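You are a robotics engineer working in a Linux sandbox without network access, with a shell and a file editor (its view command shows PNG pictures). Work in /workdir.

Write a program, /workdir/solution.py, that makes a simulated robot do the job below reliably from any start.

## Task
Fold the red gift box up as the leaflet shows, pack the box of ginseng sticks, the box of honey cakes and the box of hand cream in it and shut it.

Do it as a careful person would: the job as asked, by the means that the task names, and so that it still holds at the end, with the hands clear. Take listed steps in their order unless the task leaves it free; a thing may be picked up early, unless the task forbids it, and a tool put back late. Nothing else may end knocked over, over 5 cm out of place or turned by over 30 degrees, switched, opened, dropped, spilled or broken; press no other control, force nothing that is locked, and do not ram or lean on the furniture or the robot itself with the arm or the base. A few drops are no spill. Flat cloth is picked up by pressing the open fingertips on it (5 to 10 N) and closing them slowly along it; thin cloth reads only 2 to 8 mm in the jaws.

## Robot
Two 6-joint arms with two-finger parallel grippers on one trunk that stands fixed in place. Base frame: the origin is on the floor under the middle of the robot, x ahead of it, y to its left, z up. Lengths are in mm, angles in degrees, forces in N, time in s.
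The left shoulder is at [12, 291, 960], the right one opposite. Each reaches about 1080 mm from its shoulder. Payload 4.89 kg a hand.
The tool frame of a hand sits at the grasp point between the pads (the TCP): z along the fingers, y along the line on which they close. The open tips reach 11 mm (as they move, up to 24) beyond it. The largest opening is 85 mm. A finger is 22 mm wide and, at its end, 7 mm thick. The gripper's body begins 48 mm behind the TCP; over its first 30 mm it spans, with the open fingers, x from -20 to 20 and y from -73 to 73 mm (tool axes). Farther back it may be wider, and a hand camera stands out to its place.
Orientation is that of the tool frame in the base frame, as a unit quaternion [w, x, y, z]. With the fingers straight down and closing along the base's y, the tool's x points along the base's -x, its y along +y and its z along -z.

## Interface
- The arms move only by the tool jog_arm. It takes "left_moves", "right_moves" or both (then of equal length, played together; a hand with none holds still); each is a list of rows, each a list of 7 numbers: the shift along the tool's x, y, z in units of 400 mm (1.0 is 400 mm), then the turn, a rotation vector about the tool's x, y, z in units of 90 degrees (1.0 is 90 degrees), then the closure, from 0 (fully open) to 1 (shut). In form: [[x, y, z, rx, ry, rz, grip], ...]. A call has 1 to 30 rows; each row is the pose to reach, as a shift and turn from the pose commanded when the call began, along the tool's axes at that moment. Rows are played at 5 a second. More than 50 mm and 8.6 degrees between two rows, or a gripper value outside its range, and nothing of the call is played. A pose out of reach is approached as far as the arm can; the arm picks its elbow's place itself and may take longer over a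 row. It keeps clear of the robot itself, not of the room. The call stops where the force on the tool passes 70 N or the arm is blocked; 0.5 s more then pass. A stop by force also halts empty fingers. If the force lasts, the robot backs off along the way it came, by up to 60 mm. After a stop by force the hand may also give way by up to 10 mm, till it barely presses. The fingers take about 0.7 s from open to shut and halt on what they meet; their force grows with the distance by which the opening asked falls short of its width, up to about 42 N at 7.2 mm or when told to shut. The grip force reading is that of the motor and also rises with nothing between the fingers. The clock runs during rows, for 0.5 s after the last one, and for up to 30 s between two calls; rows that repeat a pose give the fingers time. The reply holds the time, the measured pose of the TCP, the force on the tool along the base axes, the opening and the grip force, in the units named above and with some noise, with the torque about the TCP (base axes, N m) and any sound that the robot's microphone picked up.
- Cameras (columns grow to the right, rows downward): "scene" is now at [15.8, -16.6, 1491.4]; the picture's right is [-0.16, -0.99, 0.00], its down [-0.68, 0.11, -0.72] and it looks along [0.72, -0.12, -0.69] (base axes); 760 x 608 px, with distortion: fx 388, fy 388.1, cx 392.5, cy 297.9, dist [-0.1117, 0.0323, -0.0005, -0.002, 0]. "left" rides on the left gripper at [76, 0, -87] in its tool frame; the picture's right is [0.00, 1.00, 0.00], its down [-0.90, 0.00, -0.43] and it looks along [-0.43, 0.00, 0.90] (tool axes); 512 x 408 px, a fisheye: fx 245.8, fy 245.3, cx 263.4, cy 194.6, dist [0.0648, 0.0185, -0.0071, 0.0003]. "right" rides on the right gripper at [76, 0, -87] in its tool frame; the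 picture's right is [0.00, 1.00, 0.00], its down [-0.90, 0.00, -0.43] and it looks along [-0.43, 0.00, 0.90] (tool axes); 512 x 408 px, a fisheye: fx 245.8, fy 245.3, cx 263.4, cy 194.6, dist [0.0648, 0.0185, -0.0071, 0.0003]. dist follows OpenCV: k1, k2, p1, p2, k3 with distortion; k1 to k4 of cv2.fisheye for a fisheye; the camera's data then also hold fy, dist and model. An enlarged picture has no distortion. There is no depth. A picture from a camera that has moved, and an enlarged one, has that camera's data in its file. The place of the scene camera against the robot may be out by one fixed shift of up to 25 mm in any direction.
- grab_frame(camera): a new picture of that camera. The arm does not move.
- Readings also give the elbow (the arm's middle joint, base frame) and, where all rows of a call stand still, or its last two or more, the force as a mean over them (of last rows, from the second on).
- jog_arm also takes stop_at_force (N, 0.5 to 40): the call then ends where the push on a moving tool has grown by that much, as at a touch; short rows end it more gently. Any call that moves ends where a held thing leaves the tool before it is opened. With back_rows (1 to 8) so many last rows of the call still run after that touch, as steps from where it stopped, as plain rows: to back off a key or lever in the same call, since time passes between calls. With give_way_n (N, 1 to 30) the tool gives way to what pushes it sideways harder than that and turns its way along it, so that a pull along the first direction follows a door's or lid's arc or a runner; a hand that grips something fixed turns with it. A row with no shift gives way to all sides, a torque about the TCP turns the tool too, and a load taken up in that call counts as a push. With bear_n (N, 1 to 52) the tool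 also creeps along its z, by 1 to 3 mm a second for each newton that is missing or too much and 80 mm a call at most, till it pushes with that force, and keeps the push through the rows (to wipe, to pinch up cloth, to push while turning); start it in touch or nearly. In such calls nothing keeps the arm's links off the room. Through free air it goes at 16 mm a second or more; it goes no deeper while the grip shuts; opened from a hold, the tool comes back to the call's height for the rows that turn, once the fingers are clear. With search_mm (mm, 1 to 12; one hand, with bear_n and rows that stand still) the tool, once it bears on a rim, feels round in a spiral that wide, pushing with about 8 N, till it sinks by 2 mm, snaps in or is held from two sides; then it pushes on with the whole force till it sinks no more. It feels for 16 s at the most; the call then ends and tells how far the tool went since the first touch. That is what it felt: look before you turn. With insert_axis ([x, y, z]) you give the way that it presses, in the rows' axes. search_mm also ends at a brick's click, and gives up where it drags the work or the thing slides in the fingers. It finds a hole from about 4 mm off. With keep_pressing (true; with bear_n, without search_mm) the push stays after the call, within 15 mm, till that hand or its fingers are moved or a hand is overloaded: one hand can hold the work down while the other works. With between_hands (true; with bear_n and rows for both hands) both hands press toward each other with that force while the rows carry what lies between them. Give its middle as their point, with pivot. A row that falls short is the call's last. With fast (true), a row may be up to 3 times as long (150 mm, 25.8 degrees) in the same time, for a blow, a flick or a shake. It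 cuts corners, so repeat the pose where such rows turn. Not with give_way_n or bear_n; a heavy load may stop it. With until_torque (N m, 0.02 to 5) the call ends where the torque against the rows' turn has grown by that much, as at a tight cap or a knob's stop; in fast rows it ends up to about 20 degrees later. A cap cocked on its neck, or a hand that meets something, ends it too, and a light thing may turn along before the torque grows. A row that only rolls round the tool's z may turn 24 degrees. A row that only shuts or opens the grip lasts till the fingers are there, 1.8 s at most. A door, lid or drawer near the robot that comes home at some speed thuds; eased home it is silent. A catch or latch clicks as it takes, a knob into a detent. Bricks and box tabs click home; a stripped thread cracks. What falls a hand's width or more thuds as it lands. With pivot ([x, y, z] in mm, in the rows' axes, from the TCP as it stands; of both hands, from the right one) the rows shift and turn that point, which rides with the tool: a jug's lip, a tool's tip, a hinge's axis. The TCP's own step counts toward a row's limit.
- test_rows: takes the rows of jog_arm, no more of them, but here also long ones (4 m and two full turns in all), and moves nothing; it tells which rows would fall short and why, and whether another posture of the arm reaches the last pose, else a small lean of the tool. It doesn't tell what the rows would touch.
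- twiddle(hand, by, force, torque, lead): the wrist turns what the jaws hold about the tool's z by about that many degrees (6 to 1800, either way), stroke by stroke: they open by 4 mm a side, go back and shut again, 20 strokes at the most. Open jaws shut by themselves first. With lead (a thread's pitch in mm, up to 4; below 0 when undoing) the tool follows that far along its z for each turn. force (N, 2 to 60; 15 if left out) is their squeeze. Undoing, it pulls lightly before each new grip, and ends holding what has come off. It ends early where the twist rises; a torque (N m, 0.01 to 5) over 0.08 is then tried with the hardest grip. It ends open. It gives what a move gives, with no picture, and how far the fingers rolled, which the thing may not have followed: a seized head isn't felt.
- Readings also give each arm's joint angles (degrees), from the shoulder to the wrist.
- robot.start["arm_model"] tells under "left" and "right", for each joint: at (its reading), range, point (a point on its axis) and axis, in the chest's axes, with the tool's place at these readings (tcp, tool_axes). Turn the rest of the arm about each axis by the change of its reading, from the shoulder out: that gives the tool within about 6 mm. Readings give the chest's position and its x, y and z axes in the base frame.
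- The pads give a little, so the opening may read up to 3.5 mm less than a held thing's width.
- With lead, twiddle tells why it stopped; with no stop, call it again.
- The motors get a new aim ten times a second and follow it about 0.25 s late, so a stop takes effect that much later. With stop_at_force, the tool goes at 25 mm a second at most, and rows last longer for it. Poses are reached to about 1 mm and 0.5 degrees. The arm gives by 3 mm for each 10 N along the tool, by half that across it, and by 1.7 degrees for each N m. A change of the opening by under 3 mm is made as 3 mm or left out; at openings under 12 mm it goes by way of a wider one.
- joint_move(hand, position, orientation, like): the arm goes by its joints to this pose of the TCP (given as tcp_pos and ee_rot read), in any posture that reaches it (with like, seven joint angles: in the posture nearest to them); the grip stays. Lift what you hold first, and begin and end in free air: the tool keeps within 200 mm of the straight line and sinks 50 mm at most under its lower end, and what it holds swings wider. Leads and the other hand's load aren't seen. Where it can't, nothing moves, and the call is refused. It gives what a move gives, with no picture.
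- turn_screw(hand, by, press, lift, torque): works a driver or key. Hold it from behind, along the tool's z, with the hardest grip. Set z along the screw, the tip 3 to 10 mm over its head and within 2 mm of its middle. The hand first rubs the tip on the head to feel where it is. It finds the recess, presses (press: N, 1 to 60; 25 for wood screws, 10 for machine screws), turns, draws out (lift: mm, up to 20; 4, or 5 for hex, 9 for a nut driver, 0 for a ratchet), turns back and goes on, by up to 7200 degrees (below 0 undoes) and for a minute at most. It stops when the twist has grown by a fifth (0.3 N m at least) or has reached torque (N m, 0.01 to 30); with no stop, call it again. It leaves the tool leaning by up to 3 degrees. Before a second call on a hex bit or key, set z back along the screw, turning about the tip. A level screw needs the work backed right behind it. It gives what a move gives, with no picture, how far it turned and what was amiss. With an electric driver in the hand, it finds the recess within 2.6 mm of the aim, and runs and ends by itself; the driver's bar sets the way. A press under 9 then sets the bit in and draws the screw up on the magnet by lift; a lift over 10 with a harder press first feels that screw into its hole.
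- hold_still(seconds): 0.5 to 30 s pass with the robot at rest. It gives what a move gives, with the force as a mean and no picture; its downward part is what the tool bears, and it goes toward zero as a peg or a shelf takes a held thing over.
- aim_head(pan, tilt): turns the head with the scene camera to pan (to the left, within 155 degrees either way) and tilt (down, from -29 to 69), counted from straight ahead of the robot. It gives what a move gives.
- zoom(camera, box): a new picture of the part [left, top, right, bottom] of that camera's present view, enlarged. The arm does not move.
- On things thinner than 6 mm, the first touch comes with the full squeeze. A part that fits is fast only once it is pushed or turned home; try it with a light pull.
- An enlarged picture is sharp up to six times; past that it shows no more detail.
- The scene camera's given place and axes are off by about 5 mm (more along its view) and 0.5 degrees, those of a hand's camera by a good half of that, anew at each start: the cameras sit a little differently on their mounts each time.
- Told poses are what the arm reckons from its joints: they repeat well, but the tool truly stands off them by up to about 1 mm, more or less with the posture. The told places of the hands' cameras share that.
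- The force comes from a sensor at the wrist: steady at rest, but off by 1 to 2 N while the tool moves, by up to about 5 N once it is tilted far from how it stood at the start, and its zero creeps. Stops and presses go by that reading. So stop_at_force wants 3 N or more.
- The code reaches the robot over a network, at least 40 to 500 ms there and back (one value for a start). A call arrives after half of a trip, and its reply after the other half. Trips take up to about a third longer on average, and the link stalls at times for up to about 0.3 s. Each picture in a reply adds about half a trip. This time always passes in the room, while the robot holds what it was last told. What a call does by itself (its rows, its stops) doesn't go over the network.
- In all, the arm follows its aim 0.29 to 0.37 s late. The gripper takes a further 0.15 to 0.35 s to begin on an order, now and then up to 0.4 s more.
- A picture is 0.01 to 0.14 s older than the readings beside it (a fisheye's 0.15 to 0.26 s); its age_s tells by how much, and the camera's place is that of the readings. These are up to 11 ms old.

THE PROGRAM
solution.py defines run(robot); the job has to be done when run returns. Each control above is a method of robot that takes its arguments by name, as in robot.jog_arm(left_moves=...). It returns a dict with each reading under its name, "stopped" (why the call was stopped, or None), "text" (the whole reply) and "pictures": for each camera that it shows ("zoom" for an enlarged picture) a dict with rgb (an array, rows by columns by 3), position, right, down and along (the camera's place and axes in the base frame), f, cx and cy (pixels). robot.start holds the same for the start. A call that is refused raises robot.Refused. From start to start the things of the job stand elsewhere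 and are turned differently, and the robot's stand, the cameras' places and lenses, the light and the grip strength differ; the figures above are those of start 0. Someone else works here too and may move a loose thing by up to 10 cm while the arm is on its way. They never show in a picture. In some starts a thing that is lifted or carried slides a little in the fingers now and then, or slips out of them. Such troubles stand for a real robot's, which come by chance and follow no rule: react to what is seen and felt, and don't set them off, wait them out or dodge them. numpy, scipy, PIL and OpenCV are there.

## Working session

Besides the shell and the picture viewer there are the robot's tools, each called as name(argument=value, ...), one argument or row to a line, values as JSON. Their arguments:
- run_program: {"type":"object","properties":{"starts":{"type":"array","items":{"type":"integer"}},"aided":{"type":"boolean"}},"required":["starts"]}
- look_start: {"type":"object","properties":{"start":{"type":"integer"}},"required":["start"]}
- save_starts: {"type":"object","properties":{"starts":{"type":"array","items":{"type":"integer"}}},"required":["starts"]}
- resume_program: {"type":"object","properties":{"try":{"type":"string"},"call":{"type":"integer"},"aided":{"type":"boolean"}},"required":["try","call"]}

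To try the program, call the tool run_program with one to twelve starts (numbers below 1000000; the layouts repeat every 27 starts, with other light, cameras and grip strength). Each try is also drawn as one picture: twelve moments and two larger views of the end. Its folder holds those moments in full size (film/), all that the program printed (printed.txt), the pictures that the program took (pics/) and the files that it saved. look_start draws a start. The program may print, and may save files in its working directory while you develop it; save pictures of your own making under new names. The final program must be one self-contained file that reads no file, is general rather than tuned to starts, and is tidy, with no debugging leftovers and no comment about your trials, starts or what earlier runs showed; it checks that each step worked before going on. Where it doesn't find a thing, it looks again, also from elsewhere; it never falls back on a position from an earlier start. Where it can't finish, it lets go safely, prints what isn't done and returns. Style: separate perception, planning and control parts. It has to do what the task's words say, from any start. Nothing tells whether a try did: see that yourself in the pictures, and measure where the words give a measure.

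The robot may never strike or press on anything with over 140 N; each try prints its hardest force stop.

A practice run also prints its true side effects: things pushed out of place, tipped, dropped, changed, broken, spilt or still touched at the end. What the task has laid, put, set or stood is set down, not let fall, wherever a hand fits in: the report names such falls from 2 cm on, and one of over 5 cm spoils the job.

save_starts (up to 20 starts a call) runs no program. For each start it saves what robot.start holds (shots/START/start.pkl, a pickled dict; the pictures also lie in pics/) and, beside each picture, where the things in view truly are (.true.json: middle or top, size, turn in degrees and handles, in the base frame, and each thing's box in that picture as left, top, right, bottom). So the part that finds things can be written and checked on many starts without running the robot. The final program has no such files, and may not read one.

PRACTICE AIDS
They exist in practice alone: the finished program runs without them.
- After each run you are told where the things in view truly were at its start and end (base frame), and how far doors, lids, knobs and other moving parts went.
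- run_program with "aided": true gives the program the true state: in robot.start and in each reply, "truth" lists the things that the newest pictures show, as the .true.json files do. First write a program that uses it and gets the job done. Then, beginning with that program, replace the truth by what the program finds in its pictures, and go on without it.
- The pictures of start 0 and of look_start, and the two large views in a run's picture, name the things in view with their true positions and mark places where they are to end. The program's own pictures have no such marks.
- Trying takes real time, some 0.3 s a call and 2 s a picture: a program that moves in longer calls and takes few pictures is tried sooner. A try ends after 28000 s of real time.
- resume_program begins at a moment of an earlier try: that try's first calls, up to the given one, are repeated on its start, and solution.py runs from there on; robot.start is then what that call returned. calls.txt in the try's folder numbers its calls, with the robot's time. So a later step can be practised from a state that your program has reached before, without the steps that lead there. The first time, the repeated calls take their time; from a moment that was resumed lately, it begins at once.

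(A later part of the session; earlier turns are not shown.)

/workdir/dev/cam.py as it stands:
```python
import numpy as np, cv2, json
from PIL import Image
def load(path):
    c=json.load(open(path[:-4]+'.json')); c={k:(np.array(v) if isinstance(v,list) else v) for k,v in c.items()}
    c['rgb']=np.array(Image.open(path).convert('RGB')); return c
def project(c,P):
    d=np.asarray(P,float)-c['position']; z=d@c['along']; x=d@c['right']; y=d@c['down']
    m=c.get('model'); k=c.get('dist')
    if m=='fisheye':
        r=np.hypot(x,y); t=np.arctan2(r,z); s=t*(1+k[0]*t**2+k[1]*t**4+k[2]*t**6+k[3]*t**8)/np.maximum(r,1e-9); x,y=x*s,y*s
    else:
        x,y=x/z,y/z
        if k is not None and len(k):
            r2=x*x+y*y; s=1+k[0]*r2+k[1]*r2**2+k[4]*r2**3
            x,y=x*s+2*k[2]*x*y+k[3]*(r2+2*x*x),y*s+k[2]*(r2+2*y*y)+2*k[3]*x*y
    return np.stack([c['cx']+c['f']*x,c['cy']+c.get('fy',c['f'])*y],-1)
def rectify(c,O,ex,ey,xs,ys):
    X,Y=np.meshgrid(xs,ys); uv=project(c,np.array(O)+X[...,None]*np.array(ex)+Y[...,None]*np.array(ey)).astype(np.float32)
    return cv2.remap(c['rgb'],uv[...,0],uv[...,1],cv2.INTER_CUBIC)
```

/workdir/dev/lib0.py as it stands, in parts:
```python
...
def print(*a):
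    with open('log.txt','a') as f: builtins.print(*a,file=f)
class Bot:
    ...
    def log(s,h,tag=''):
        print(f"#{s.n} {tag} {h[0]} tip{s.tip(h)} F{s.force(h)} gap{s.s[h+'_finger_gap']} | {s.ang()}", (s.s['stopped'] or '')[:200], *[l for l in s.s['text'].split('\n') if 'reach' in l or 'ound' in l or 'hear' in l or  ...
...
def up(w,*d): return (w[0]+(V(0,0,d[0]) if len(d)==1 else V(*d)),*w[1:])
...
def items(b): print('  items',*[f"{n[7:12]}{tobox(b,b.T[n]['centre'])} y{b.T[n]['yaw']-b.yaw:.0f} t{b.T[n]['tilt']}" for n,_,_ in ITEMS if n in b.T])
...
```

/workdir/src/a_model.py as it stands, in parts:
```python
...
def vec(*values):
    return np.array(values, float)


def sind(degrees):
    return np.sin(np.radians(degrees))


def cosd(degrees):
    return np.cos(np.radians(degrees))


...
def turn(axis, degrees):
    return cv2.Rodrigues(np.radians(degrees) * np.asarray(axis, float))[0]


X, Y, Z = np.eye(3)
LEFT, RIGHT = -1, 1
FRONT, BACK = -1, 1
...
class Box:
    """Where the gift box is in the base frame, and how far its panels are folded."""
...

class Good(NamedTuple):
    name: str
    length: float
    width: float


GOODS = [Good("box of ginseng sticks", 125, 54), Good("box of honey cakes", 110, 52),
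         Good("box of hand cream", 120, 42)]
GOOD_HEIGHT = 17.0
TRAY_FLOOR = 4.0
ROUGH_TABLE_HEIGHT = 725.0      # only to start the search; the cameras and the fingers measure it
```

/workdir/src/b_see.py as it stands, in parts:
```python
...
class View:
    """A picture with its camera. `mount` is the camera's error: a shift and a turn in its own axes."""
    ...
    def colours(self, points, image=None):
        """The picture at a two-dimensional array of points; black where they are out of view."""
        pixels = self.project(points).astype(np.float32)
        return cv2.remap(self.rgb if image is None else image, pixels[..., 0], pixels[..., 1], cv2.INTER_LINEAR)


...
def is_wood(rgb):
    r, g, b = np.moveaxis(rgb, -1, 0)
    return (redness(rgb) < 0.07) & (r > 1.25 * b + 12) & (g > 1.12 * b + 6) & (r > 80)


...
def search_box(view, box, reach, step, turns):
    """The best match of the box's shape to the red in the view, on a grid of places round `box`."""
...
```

```bash
cd /workdir && python3 - <<'E'
from PIL import Image,ImageDraw
fs=['020_start0/pics/046_zoom','030_start0/pics/105_zoom','030_start0/pics/151_zoom','030_start0/pics/167_zoom','031_start0/pics/193_zoom','032_start0/pics/240_zoom','035_start0/pics/323_zoom','036_start0/pics/359_zoom','036_start0/pics/393_zoom']
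w=480;h=384;M=Image.new('RGB',(3*w,3*h))
for i,f in enumerate(fs):
    im=Image.open('runs/'+f+'.png').convert('RGB'); print(im.size); im=im.resize((w,h),Image.LANCZOS); ImageDraw.Draw(im).text((4,2),f,fill=(0,255,0),font_size=14); M.paste(im,(i%3*w,i//3*h))
M.save('tmp/s.jpg',quality=88)
E
cat runs/036_start0/pics/393_zoom.json; cat runs/036_start0/calls.txt | tail -5; tail -30 runs/036_start0/printed.txt
```

```text
(760, 607)
(760, 607)
(760, 607)
(760, 607)
(760, 607)
(760, 607)
(760, 607)
(760, 607)
(760, 607)
{"position": [15.8, -16.6, 1491.4], "right": [-0.1616, -0.9869, 0.0], "down": [-0.6799, 0.1113, -0.7248], "along": [0.7152, -0.1171, -0.689], "f": 1632.1, "cx": 700.7, "cy": 33.6, "age_s": 0.044}333 725.8 s hold_still
334 727.9 s jog_arm
335 730.3 s jog_arm
336 730.5 s zoom
337 741.4 s hold_still
```

View /workdir/tmp/s.jpg

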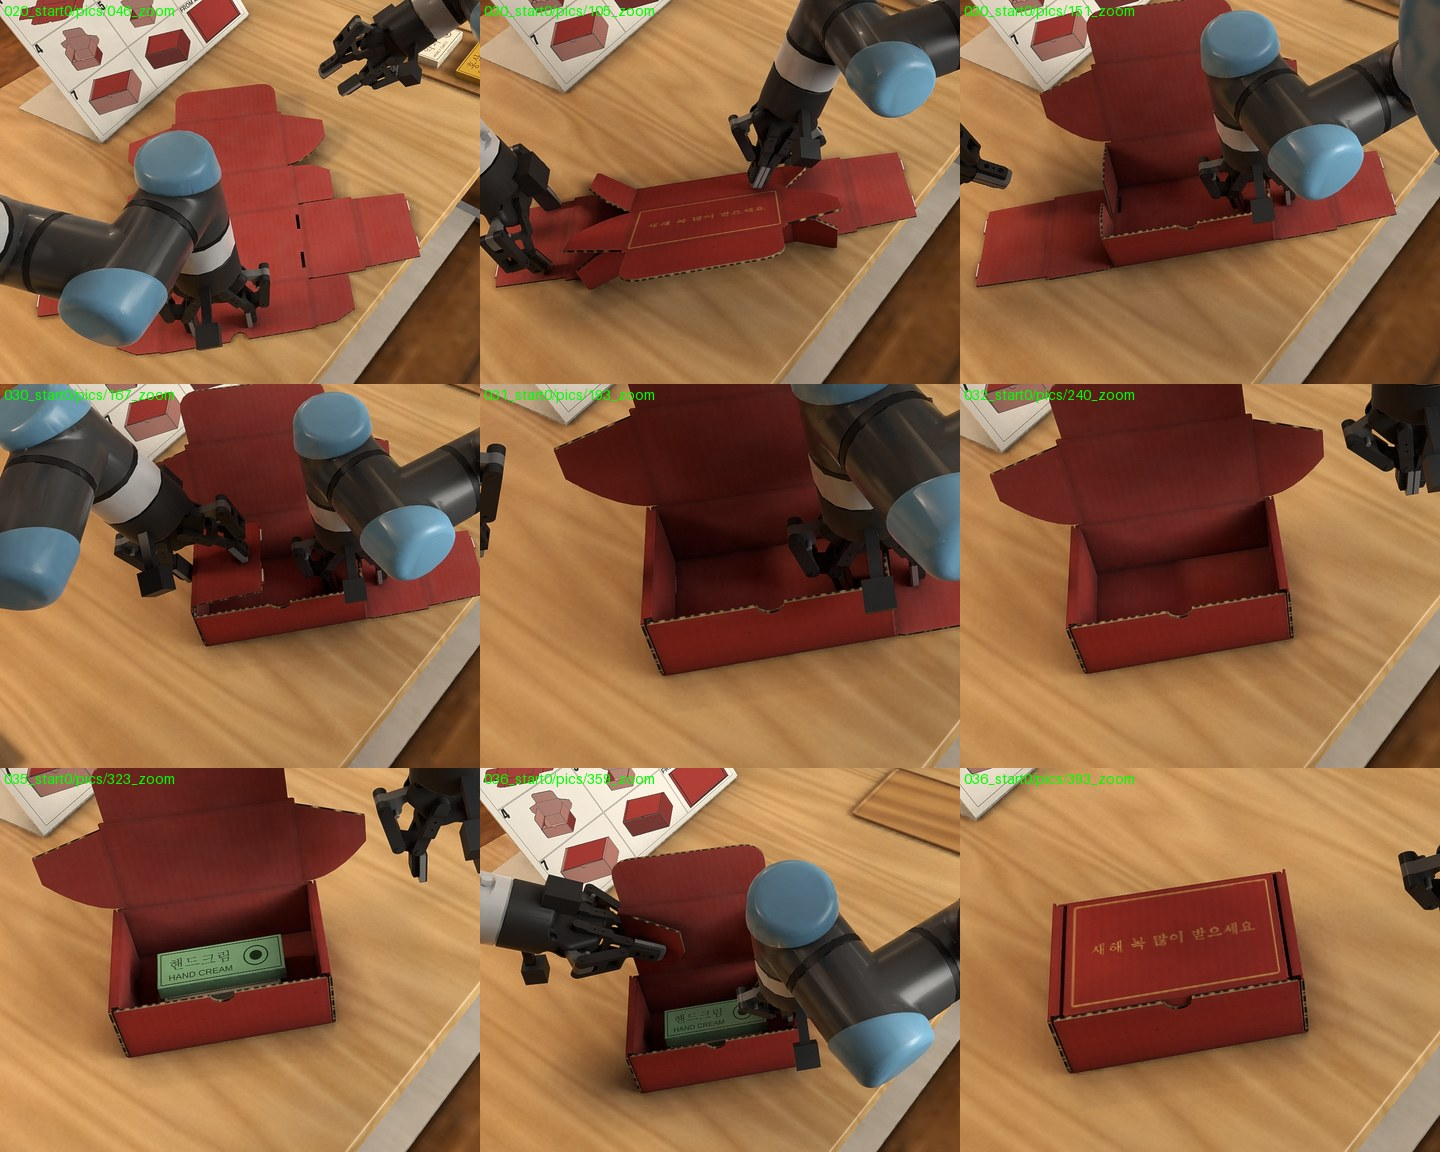

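```bash
cd /workdir && cat tmp/col2.py; python3 - <<'E'
import json,numpy as np
def rot(a): a=np.radians(a); return np.array([[np.cos(a),-np.sin(a)],[np.sin(a),np.cos(a)]])
for n in range(27):
    T={t['name']:t for t in json.load(open(f'shots/{n}/pics/000_scene.true.json'))['things']}
    b=T['red gift box']; c=np.array(b['centre'][:2]); y=b['yaw']; o=f'{n} {c} {y:.0f}'
    for d in (-1,1):
        r=c+rot(y)@(168,d*83); l=c-rot(y)@(168,d*83)
        o+=f' | d{d} R reach {np.hypot(*(r-(60,-420))):.0f} edge {(r.sum()-345)/1.414:.0f}  L reach {np.hypot(*(l-(60,420))):.0f} edge {(l.sum()-345)/1.414:.0f}'
    g=T.get('box of hand cream'); o+=f" | cream {g['centre'][:2]} {g['yaw']}" if g else ''
    print(o)
print([t for t in T.values() if 'red gift' not in t['name']])
E
```

```text
import sys; sys.path.insert(0,'dev')
from cam import *
np.set_printoptions(precision=2,suppress=True,linewidth=220)
for f,pts in (('033_start0/pics/249_right',dict(wood=(200,260),gin=(245,150),hon=(145,160),cre=(70,160),tray=(210,120),tray2=(300,120),tray3=(115,130),floor=(460,200),finger=(190,250))),('033_start0/pics/268_right',dict(wood=(420,200),gin=(250,165),gin2=(280,200))),('034_start0/pics/288_right',dict(wood=(420,200),hon=(245,150),hon2=(285,200))),('035_start0/pics/321_right',dict(wood=(420,200),cre=(262,120),cre2=(275,180)))):
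    import glob,os
    p=f'runs/{f}.png'
    if not os.path.exists(p): print([os.path.basename(x) for x in sorted(glob.glob(os.path.dirname(p)+'/*right.png'))]); continue
    im=np.array(Image.open(p).convert('RGB')).astype(float); g=lambda q:np.median(im[q[1]-3:q[1]+4,q[0]-3:q[0]+4].reshape(-1,3),0); w=g(pts['wood'])
    print(f,w,*[f"{k}{np.array([np.log(v[0]/v[1]*w[1]/w[0]),np.log(v[2]/v[1]*w[1]/w[2]),np.log(v[1]/w[1])])}" for k,q in pts.items() for v in [g(q)] if k!='wood'])
0 [716. -73.] -13 | d-1 R reach 833 edge 229  L reach 633 edge 192 | d1 R reach 925 edge 370  L reach 715 edge 51 | cream [1050.0, -265.0] -40.0
1 [ 694. -106.] -43 | d-1 R reach 714 edge 95  L reach 667 edge 249 | d1 R reach 854 edge 261  L reach 655 edge 83 | cream [1049.0, -287.0] -40.0
2 [ 718. -179.] -15 | d-1 R reach 807 edge 149  L reach 702 edge 125 | d1 R reach 886 edge 293  L reach 793 edge -19 | cream [1062.0, -304.0] -36.0
3 [ 642. -115.] -50 | d-1 R reach 638 edge 31  L reach 643 edge 226 | d1 R reach 788 edge 197  L reach 616 edge 61 | cream [1045.0, -321.0] -51.0
4 [ 730. -154.] -49 | d-1 R reach 723 edge 69  L reach 736 edge 258 | d1 R reach 865 edge 234  L reach 706 edge 92 | cream [1057.0, -336.0] -43.0
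5 [ 680. -145.] -20 | d-1 R reach 762 edge 130  L reach 652 edge 139 | d1 R reach 859 edge 281  L reach 729 edge -12 | cream [1054.0, -252.0] -29.0
6 [ 663. -153.] -33 | d-1 R reach 707 edge 70  L reach 653 edge 163 | d1 R reach 826 edge 233  L reach 691 edge 1 | cream [1032.0, -262.0] -29.0
7 [ 693. -179.] -47 | d-1 R reach 690 edge 31  L reach 715 edge 208 | d1 R reach 827 edge 197  L reach 702 edge 42 | cream [1081.0, -311.0] -45.0
8 [ 764. -132.] -16 | d-1 R reach 858 edge 212  L reach 708 edge 194 | d1 R reach 945 edge 357  L reach 783 edge 49 | cream [1090.0, -298.0] -44.0
9 [746. -85.] -25 | d-1 R reach 825 edge 203  L reach 673 edge 244 | d1 R reach 937 edge 359  L reach 713 edge 88 | cream [1091.0, -294.0] -55.0
10 [681. -91.] -13 | d-1 R reach 794 edge 192  L reach 617 edge 155 | d1 R reach 885 edge 333  L reach 707 edge 14 | cream [1041.0, -272.0] -26.0
11 [ 758. -101.] -20 | d-1 R reach 848 edge 216  L reach 687 edge 225 | d1 R reach 947 edge 367  L reach 745 edge 74 | cream [1083.0, -286.0] -41.0
12 [ 687. -126.] -29 | d-1 R reach 747 edge 119  L reach 651 edge 186 | d1 R reach 863 edge 279  L reach 694 edge 27 | cream [1058.0, -246.0] -37.0
13 [ 645. -133.] -34 | d-1 R reach 689 edge 69  L reach 628 edge 168 | d1 R reach 814 edge 232  L reach 662 edge 5 | cream [1059.0, -315.0] -26.0
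14 [ 732. -121.] -28 | d-1 R reach 795 edge 158  L reach 684 edge 218 | d1 R reach 908 edge 317  L reach 722 edge 60 | cream [1074.0, -260.0] -34.0
15 [ 673. -152.] -63 | d-1 R reach 621 edge -6  L reach 722 edge 255 | d1 R reach 779 edge 151  L reach 652 edge 97 | cream [1086.0, -318.0] -58.0
16 [728. -38.] -21 | d-1 R reach 832 edge 236  L reach 629 edge 251 | d1 R reach 943 edge 388  L reach 676 edge 100 | cream [1088.0, -275.0] -48.0
17 [ 703. -174.] -71 | d-1 R reach 622 edge -18  L reach 782 edge 278 | d1 R reach 785 edge 131  L reach 688 edge 129 | cream [1095.0, -283.0] -52.0
18 [ 692. -157.] -58 | d-1 R reach 655 edge 16  L reach 727 edge 253 | d1 R reach 808 edge 177  L reach 673 edge 91 | cream [1095.0, -290.0] -33.0
19 [ 688. -168.] -60 | d-1 R reach 643 edge 0  L reach 735 edge 247 | d1 R reach 798 edge 160  L reach 676 edge 87 | cream [1087.0, -317.0] -43.0
20 [ 773. -127.] -9 | d-1 R reach 885 edge 244  L reach 711 edge 181 | d1 R reach 958 edge 379  L reach 805 edge 47 | cream [1061.0, -324.0] -56.0
21 [ 706. -192.] -67 | d-1 R reach 637 edge -20  L reach 782 edge 259 | d1 R reach 795 edge 134  L reach 703 edge 105 | cream [1087.0, -300.0] -47.0
22 [668. -80.] -45 | d-1 R reach 688 edge 89  L reach 636 edge 255 | d1 R reach 834 edge 255  L reach 616 edge 89 | cream [1075.0, -304.0] -27.0
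23 [ 683. -105.] -19 | d-1 R reach 776 edge 164  L reach 628 edge 166 | d1 R reach 877 edge 313  L reach 702 edge 17 | cream [1048.0, -299.0] -34.0
24 [716. -84.] -20 | d-1 R reach 811 edge 199  L reach 643 edge 207 | d1 R reach 915 edge 349  L reach 704 edge 57 | cream [1065.0, -259.0] -35.0
25 [ 665. -160.] -52 | d-1 R reach 648 edge 10  L reach 692 edge 216 | d1 R reach 794 edge 175  L reach 663 edge 51 | cream [1075.0, -258.0] -39.0
26 [ 712. -175.] -56 | d-1 R reach 680 edge 22  L reach 749 edge 249 | d1 R reach 829 edge 185  L reach 701 edge 86 | cream [1059.0, -319.0] -43.0
[{'name': 'box of ginseng sticks', 'centre': [933.0, -454.0, 737.0], 'size': [125.0, 54.0, 17.0], 'yaw': -43.0, 'tilt': 0, 'foot_top_z': [729.0, 746.0], 'box': [428, 249, 458, 278]}, {'name': 'box of honey cakes', 'centre': [996.0, -387.0, 737.0], 'size': [110.0, 52.0, 17.0], 'yaw': -43.0, 'tilt': 0, 'foot_top_z': [729.0, 746.0], 'box': [403, 243, 432, 269]}, {'name': 'box of hand cream', 'centre': [1059.0, -319.0, 737.0], 'size': [120.0, 42.0, 17.0], 'yaw': -43.0, 'tilt': 0, 'foot_top_z': [729.0, 746.0], 'box': [380, 236, 407, 260]}]
```

```bash
cd /workdir && cat > tmp/t2.py <<'E'
import sys,pickle,json,time
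exec(open('src/a_model.py').read()+open('src/b_see.py').read())
np.set_printoptions(precision=2,suppress=True,linewidth=220)
def tone(rgb):
    l=np.log(rgb+4); return np.stack([l[...,0]-l[...,1],l[...,2]-l[...,1],l[...,1]],-1)
S={}
ims=[]
for n in range(27):
    st=pickle.load(open(f'shots/{n}/start.pkl','rb')); T={t['name']:t for t in json.load(open(f'shots/{n}/pics/000_scene.true.json'))['things']}
    for cam in ('scene','right'):
        v=View(cam,st['pictures'][cam],np.zeros(6))
        if cam=='scene':
            b=T['red gift box']; box=search_box(v,Box(vec(*b['centre'][:2],725),b['yaw']),30,3,[0]); off=box.origin-vec(*b['centre'][:2],725)
        else: off=0*off
        gx,gy=np.meshgrid(np.arange(780,1200,2.),np.arange(-560,-140,2.)); P=np.stack([gx,gy,gx*0+746],-1); rgb=v.colours(P+off)
        w=np.median(tone(rgb[is_wood(rgb)]),0)
        if n<12: ims.append(rgb.transpose(1,0,2)[::-1,::-1])
        for g in GOODS:
            if g.name not in T: continue
            t=T[g.name]; a,b_=np.meshgrid(np.linspace(-.35,.35,15)*g.length,np.linspace(-.25,.25,7)*g.width); Q=np.stack([a,b_,a*0+9],-1)@turn(Z,t['yaw']).T+t['centre']+off
            c=v.colours(Q).reshape(-1,3); S.setdefault((cam,g.name),[]).append(np.median(tone(c),0)-w)
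        S.setdefault((cam,'wood'),[]).append(w)
for k,v in S.items(): v=np.array(v); print(k,v.mean(0),v.std(0),v.min(0),v.max(0))
cv2.imwrite('tmp/s.jpg',np.vstack([np.hstack(ims[i:i+6]) for i in range(0,24,6)])[...,::-1])
E
python3 tmp/t2.py
```

```text
('scene', 'box of ginseng sticks') [ 0.03 -0.54  0.  ] [0.02 0.06 0.03] [-0.02 -0.6  -0.09] [ 0.05 -0.37  0.06]
('scene', 'box of honey cakes') [-0.19  0.27  0.32] [0.03 0.03 0.07] [-0.26  0.22  0.11] [-0.1   0.33  0.42]
('scene', 'box of hand cream') [-0.5   0.11  0.08] [0.04 0.02 0.06] [-0.55  0.08 -0.21] [-0.36  0.14  0.15]
('scene', 'wood') [ 0.25 -0.4   5.1 ] [0.06 0.05 0.15] [ 0.1  -0.47  4.82] [ 0.38 -0.3   5.44]
('right', 'box of ginseng sticks') [-0.05 -0.14 -0.01] [0.06 0.26 0.34] [-0.14 -0.57 -1.28] [0.06 0.31 0.19]
('right', 'box of honey cakes') [-0.14  0.31 -0.04] [0.04 0.03 0.54] [-0.23  0.23 -1.61] [-0.05  0.35  0.31]
('right', 'box of hand cream') [-0.18  0.21 -0.24] [0.1  0.09 0.63] [-0.46  0.09 -1.64] [0.   0.37 0.2 ]
('right', 'wood') [ 0.14 -0.33  5.34] [0.05 0.04 0.09] [ 0.05 -0.4   5.16] [ 0.24 -0.23  5.49][ WARN:0@1.928] global loadsave.cpp:1063 imwrite_ Unsupported depth image for selected encoder is fallbacked to CV_8U.
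```

View /workdir/tmp/s.jpg

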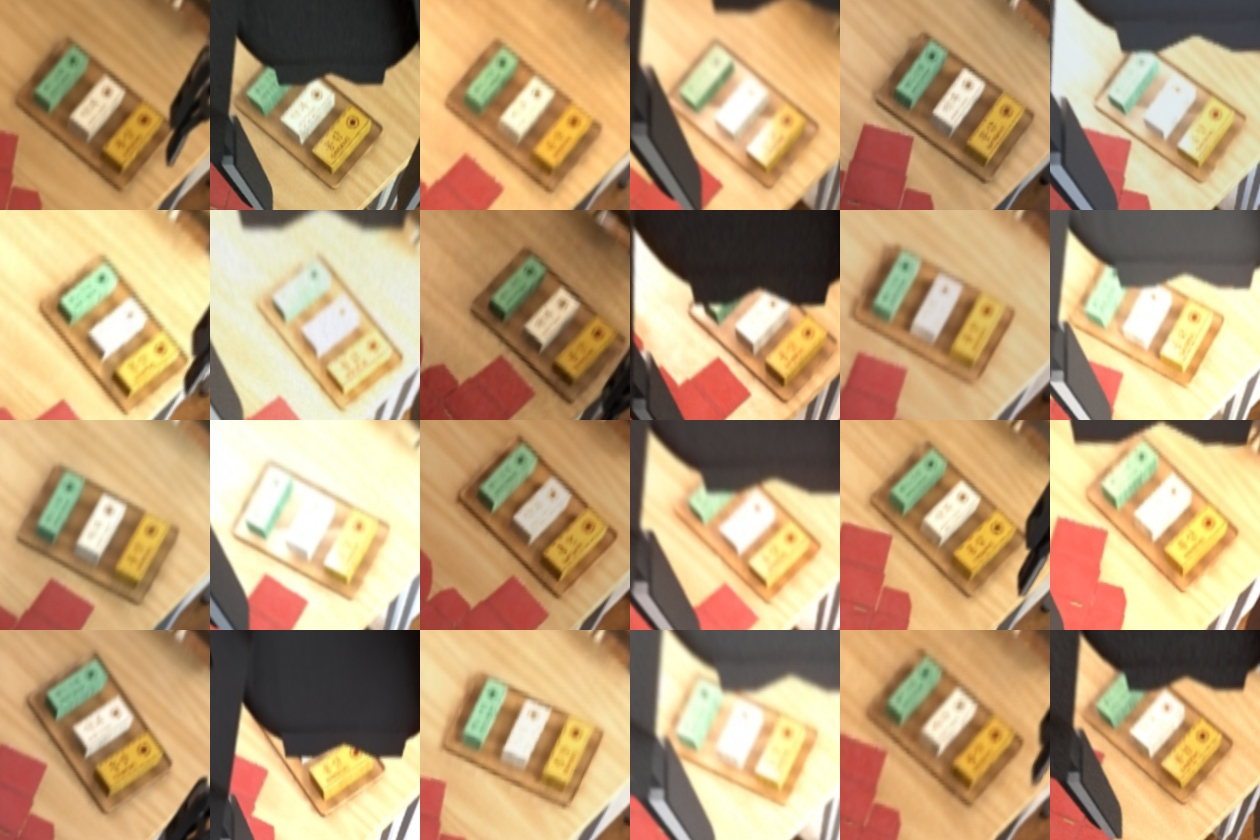

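```bash
cd /workdir && python3 - <<'E'
s=open('src/a_model.py').read()
s=s.replace('''class Good(NamedTuple):
    name: str
    length: float
    width: float


GOODS = [Good("box of ginseng sticks", 125, 54), Good("box of honey cakes", 110, 52),
         Good("box of hand cream", 120, 42)]
''','''class Good(NamedTuple):
    name: str
    length: float
    width: float
    tone: tuple     # see TONES


class Spot(NamedTuple):
    """Where a good lies: the middle of its top face and the direction of its length."""
    middle: np.ndarray
    heading: float


GOODS = [Good("box of ginseng sticks", 125, 54, (0.03, -0.52, -0.1)),
         Good("box of honey cakes", 110, 52, (-0.19, 0.27, 0.25)),
         Good("box of hand cream", 120, 42, (-0.47, 0.13, 0.0))]
''')
s=s.replace('''X, Y, Z = np.eye(3)
''','''def direction(degrees):
    return vec(cosd(degrees), sind(degrees), 0)


class Mishap(Exception):
    """Something didn't go as planned; the step has to be begun again or given up."""


X, Y, Z = np.eye(3)
''')
open('src/a_model.py','w').write(s)
E
cat > src/b_see2.py <<'E'


# Colours as log(R/G), log(B/G) and log(G), each less that of the table in the same picture.
TONES = {"table": (0, 0, 0), "glare": (-0.08, 0.1, 0.15), "tray": (0.13, -0.15, -0.6), "floor": (0.38, -0.6, -1.5),
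         "card": (0.7, 0.25, -1.0), "metal": (-0.15, 0.33, -1.0), "blue": (-0.6, 0.6, -0.2),
         **{good.name: good.tone for good in GOODS}}


def sort_colours(rgb):
    """The index in TONES of the nearest colour for each pixel."""
    light = np.log(rgb + 4)
    tone = light - light[..., 1:2] * np.float32([1, 0, 1])
    wood = is_wood(rgb)
    if wood.mean() < 0.01:
        return np.zeros(wood.shape, int)
    wood &= light[..., 1] >= np.median(light[wood][:, 1])
    tone = (tone - np.median(tone[wood], 0))[..., [0, 2, 1]]
    return np.argmin([(((tone - known) / (1, 1.2, 4)) ** 2).sum(-1) for known in TONES.values()], 0)


def plane_grid(middle, reach, step):
    x, y = np.meshgrid(*[np.arange(-reach, reach + step, step)] * 2)
    return middle + np.stack([x, y, 0 * x], -1)


def find_good(view, good, middle, reach):
    """The spot of the patch that best has the good's colour and size, on the level of `middle`; or None."""
    step = max(reach / 200, 1.0)
    points = plane_grid(middle, reach, step)
    mask = np.uint8(sort_colours(view.colours(points)) == list(TONES).index(good.name))
    for operation, size in ((cv2.MORPH_OPEN, 3), (cv2.MORPH_CLOSE, 14), (cv2.MORPH_OPEN, 10)):
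        brush = cv2.getStructuringElement(cv2.MORPH_ELLIPSE, (int(size / step) | 1,) * 2)
        mask = cv2.morphologyEx(mask, operation, brush)
    best, least = None, 0.3
    for contour in cv2.findContours(mask, cv2.RETR_EXTERNAL, cv2.CHAIN_APPROX_NONE)[0]:
        centre, size, angle = cv2.minAreaRect(contour)
        heading = angle if size[0] > size[1] else angle + 90
        centre = points[0, 0] + step * vec(*centre, 0)
        eye = view.position - centre
        flank = eye * (1, 1, 0) * GOOD_HEIGHT / (eye[2] + GOOD_HEIGHT)
        expected = vec(good.length, good.width) + abs(flank @ turn(Z, heading))[:2]
        misfit = (abs(step * (vec(max(size), min(size)) + 1) - expected).sum() / 100
                  + 1 - cv2.contourArea(cv2.convexHull(contour)) / max(size[0] * size[1], 1))
        if misfit < least:
            best, least = Spot(centre - flank / 2, heading), misfit
    return best
E
cat > tmp/t3.py <<'E'
import sys,pickle,json,time
exec(open('src/a_model.py').read()+open('src/b_see.py').read()+open('src/b_see2.py').read())
np.set_printoptions(precision=1,suppress=True,linewidth=220)
ims=[]
for n in range(27):
    st=pickle.load(open(f'shots/{n}/start.pkl','rb')); T={t['name']:t for t in json.load(open(f'shots/{n}/pics/000_scene.true.json'))['things']}
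    v=View('scene',st['pictures']['scene'],np.zeros(6))
    b=T['red gift box']; box=search_box(v,Box(vec(*b['centre'][:2],725),b['yaw']),30,3,[0]); off=box.origin-vec(*b['centre'][:2],725); v.position=v.position-off
    o=f'{n} '; t0=time.time()
    for g in GOODS:
        s=find_good(v,g,vec(850,-200,746),450); t=T.get(g.name)
        o+=' | '+('None' if s is None else f"{(s.middle-t['centre'])[:2]} {(s.heading-t['yaw']+90)%180-90:.0f}")
    print(o,f'{time.time()-t0:.1f}')
    if n<12:
        P=plane_grid(vec(850,-200,746),450,3); c=sort_colours(v.colours(P)); pal=np.uint8([(200,160,100),(220,200,160),(130,90,50),(60,30,10),(200,0,0),(80,80,80),(0,100,255),(255,255,0),(255,255,255),(0,255,100)])
        ims.append(pal[c].transpose(1,0,2)[::-1,::-1])
cv2.imwrite('tmp/s.jpg',np.vstack([np.hstack(ims[i:i+4]) for i in range(0,12,4)])[...,::-1])
E
python3 tmp/t3.py
```

```text
0  | [ 3.1 -2.3] 0 | [ 5.7 -5.5] -0 | [ 4.2 -2.5] -0 0.2
1  | [-1.1 -0.2] 1 | [ 6.1 -3. ] 1 | [ 0.9 -0. ] -0 0.2
2  | [-3.7 -1.8] 1 | [ 1.8 -6.8] -1 | [-0.2 -2.5] -0 0.2
3  | None | [ 0.8 -3.2] -1 | None 0.1
4  | [ 0.6 -7.6] 1 | None | [-1.2 -5.7] -0 0.1
5  | [ 1.7 -2. ] 2 | [ 8.9 -7.8] 1 | [ 5.3 -3.6] 0 0.1
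6  | [ 4.1 -4.5] 1 | [ 8.8 -6.5] 1 | [ 4.5 -1.9] 0 0.1
7  | [ 13.6 -14.1] 0 | [ 16.9 -13.1] 0 | [16.2 -9.2] 0 0.1
8  | [-1.8 -2.9] 0 | [ 1.3 -7. ] -1 | [-1.3 -2.5] -1 0.1
9  | [ 3.5 -7.3] -1 | [ 3.  -6.7] -2 | [ 2.3 -4.4] -0 0.1
10  | [-0.1  1.9] 1 | None | [2.2 0.3] 1 0.1
11  | [ 4.5 -5.5] -1 | [ 8.5 -9.6] -1 | [ 7.1 -5.7] 0 0.1
12  | [  5.4 -10.8] 1 | [ 12.9 -12.2] -0 | [10.  -7.8] -0 0.1
13  | [ 3.4 -0.5] -1 | [ 9.4 -4.1] -1 | [2.2 0. ] -1 0.1
14  | [-7.   1.7] 0 | [-3.3 -3.3] -2 | [-9.8 -0.7] -0 0.1
15  | [  8.3 -10.8] 0 | [ 10.8 -10.8] 1 | [11.5 -7.5] 0 0.1
16  | None | [ 48.7 -20.7] 1 | [ 51.4 -14.5] 2 0.1
17  | [ 0.8 -1.6] 2 | [ 2.4 -2.4] -0 | [2.4 0.4] -0 0.1
18  | [ 10.9 -12.7] -1 | [ 18.4 -15.2] -1 | [14.7 -9.3] -0 0.1
19  | [ 28.4 -15.2] 2 | [ 31.9 -13.9] 1 | [29.6 -7.9] 1 0.1
20  | [  8.8 -13.5] 0 | [ 11.4 -13.6] 1 | [10.7 -9.9] -0 0.1
21  | [ 1.2 -2.8] 2 | [ 5.5 -5.8] 0 | [ 0.9 -2.3] -1 0.1
22  | [ 5.5 -3.5] 0 | [11.5 -5.4] 0 | [ 5.4 -0.9] 0 0.1
23  | [10.  -6.8] 0 | [16.2 -9.8] 0 | [11.9 -4.6] 0 0.1
24  | [4.4 3.8] -2 | [ 6.2 -0.8] 1 | [2.9 2.8] 1 0.1
25  | [ 6.2 -6. ] 1 | [11.1 -6.6] -1 | [10.4 -3. ] -2 0.1
26  | [ 9.3 -7.3] -0 | [ 9.3 -6.6] -1 | [ 8.6 -4.5] -1 0.1
```

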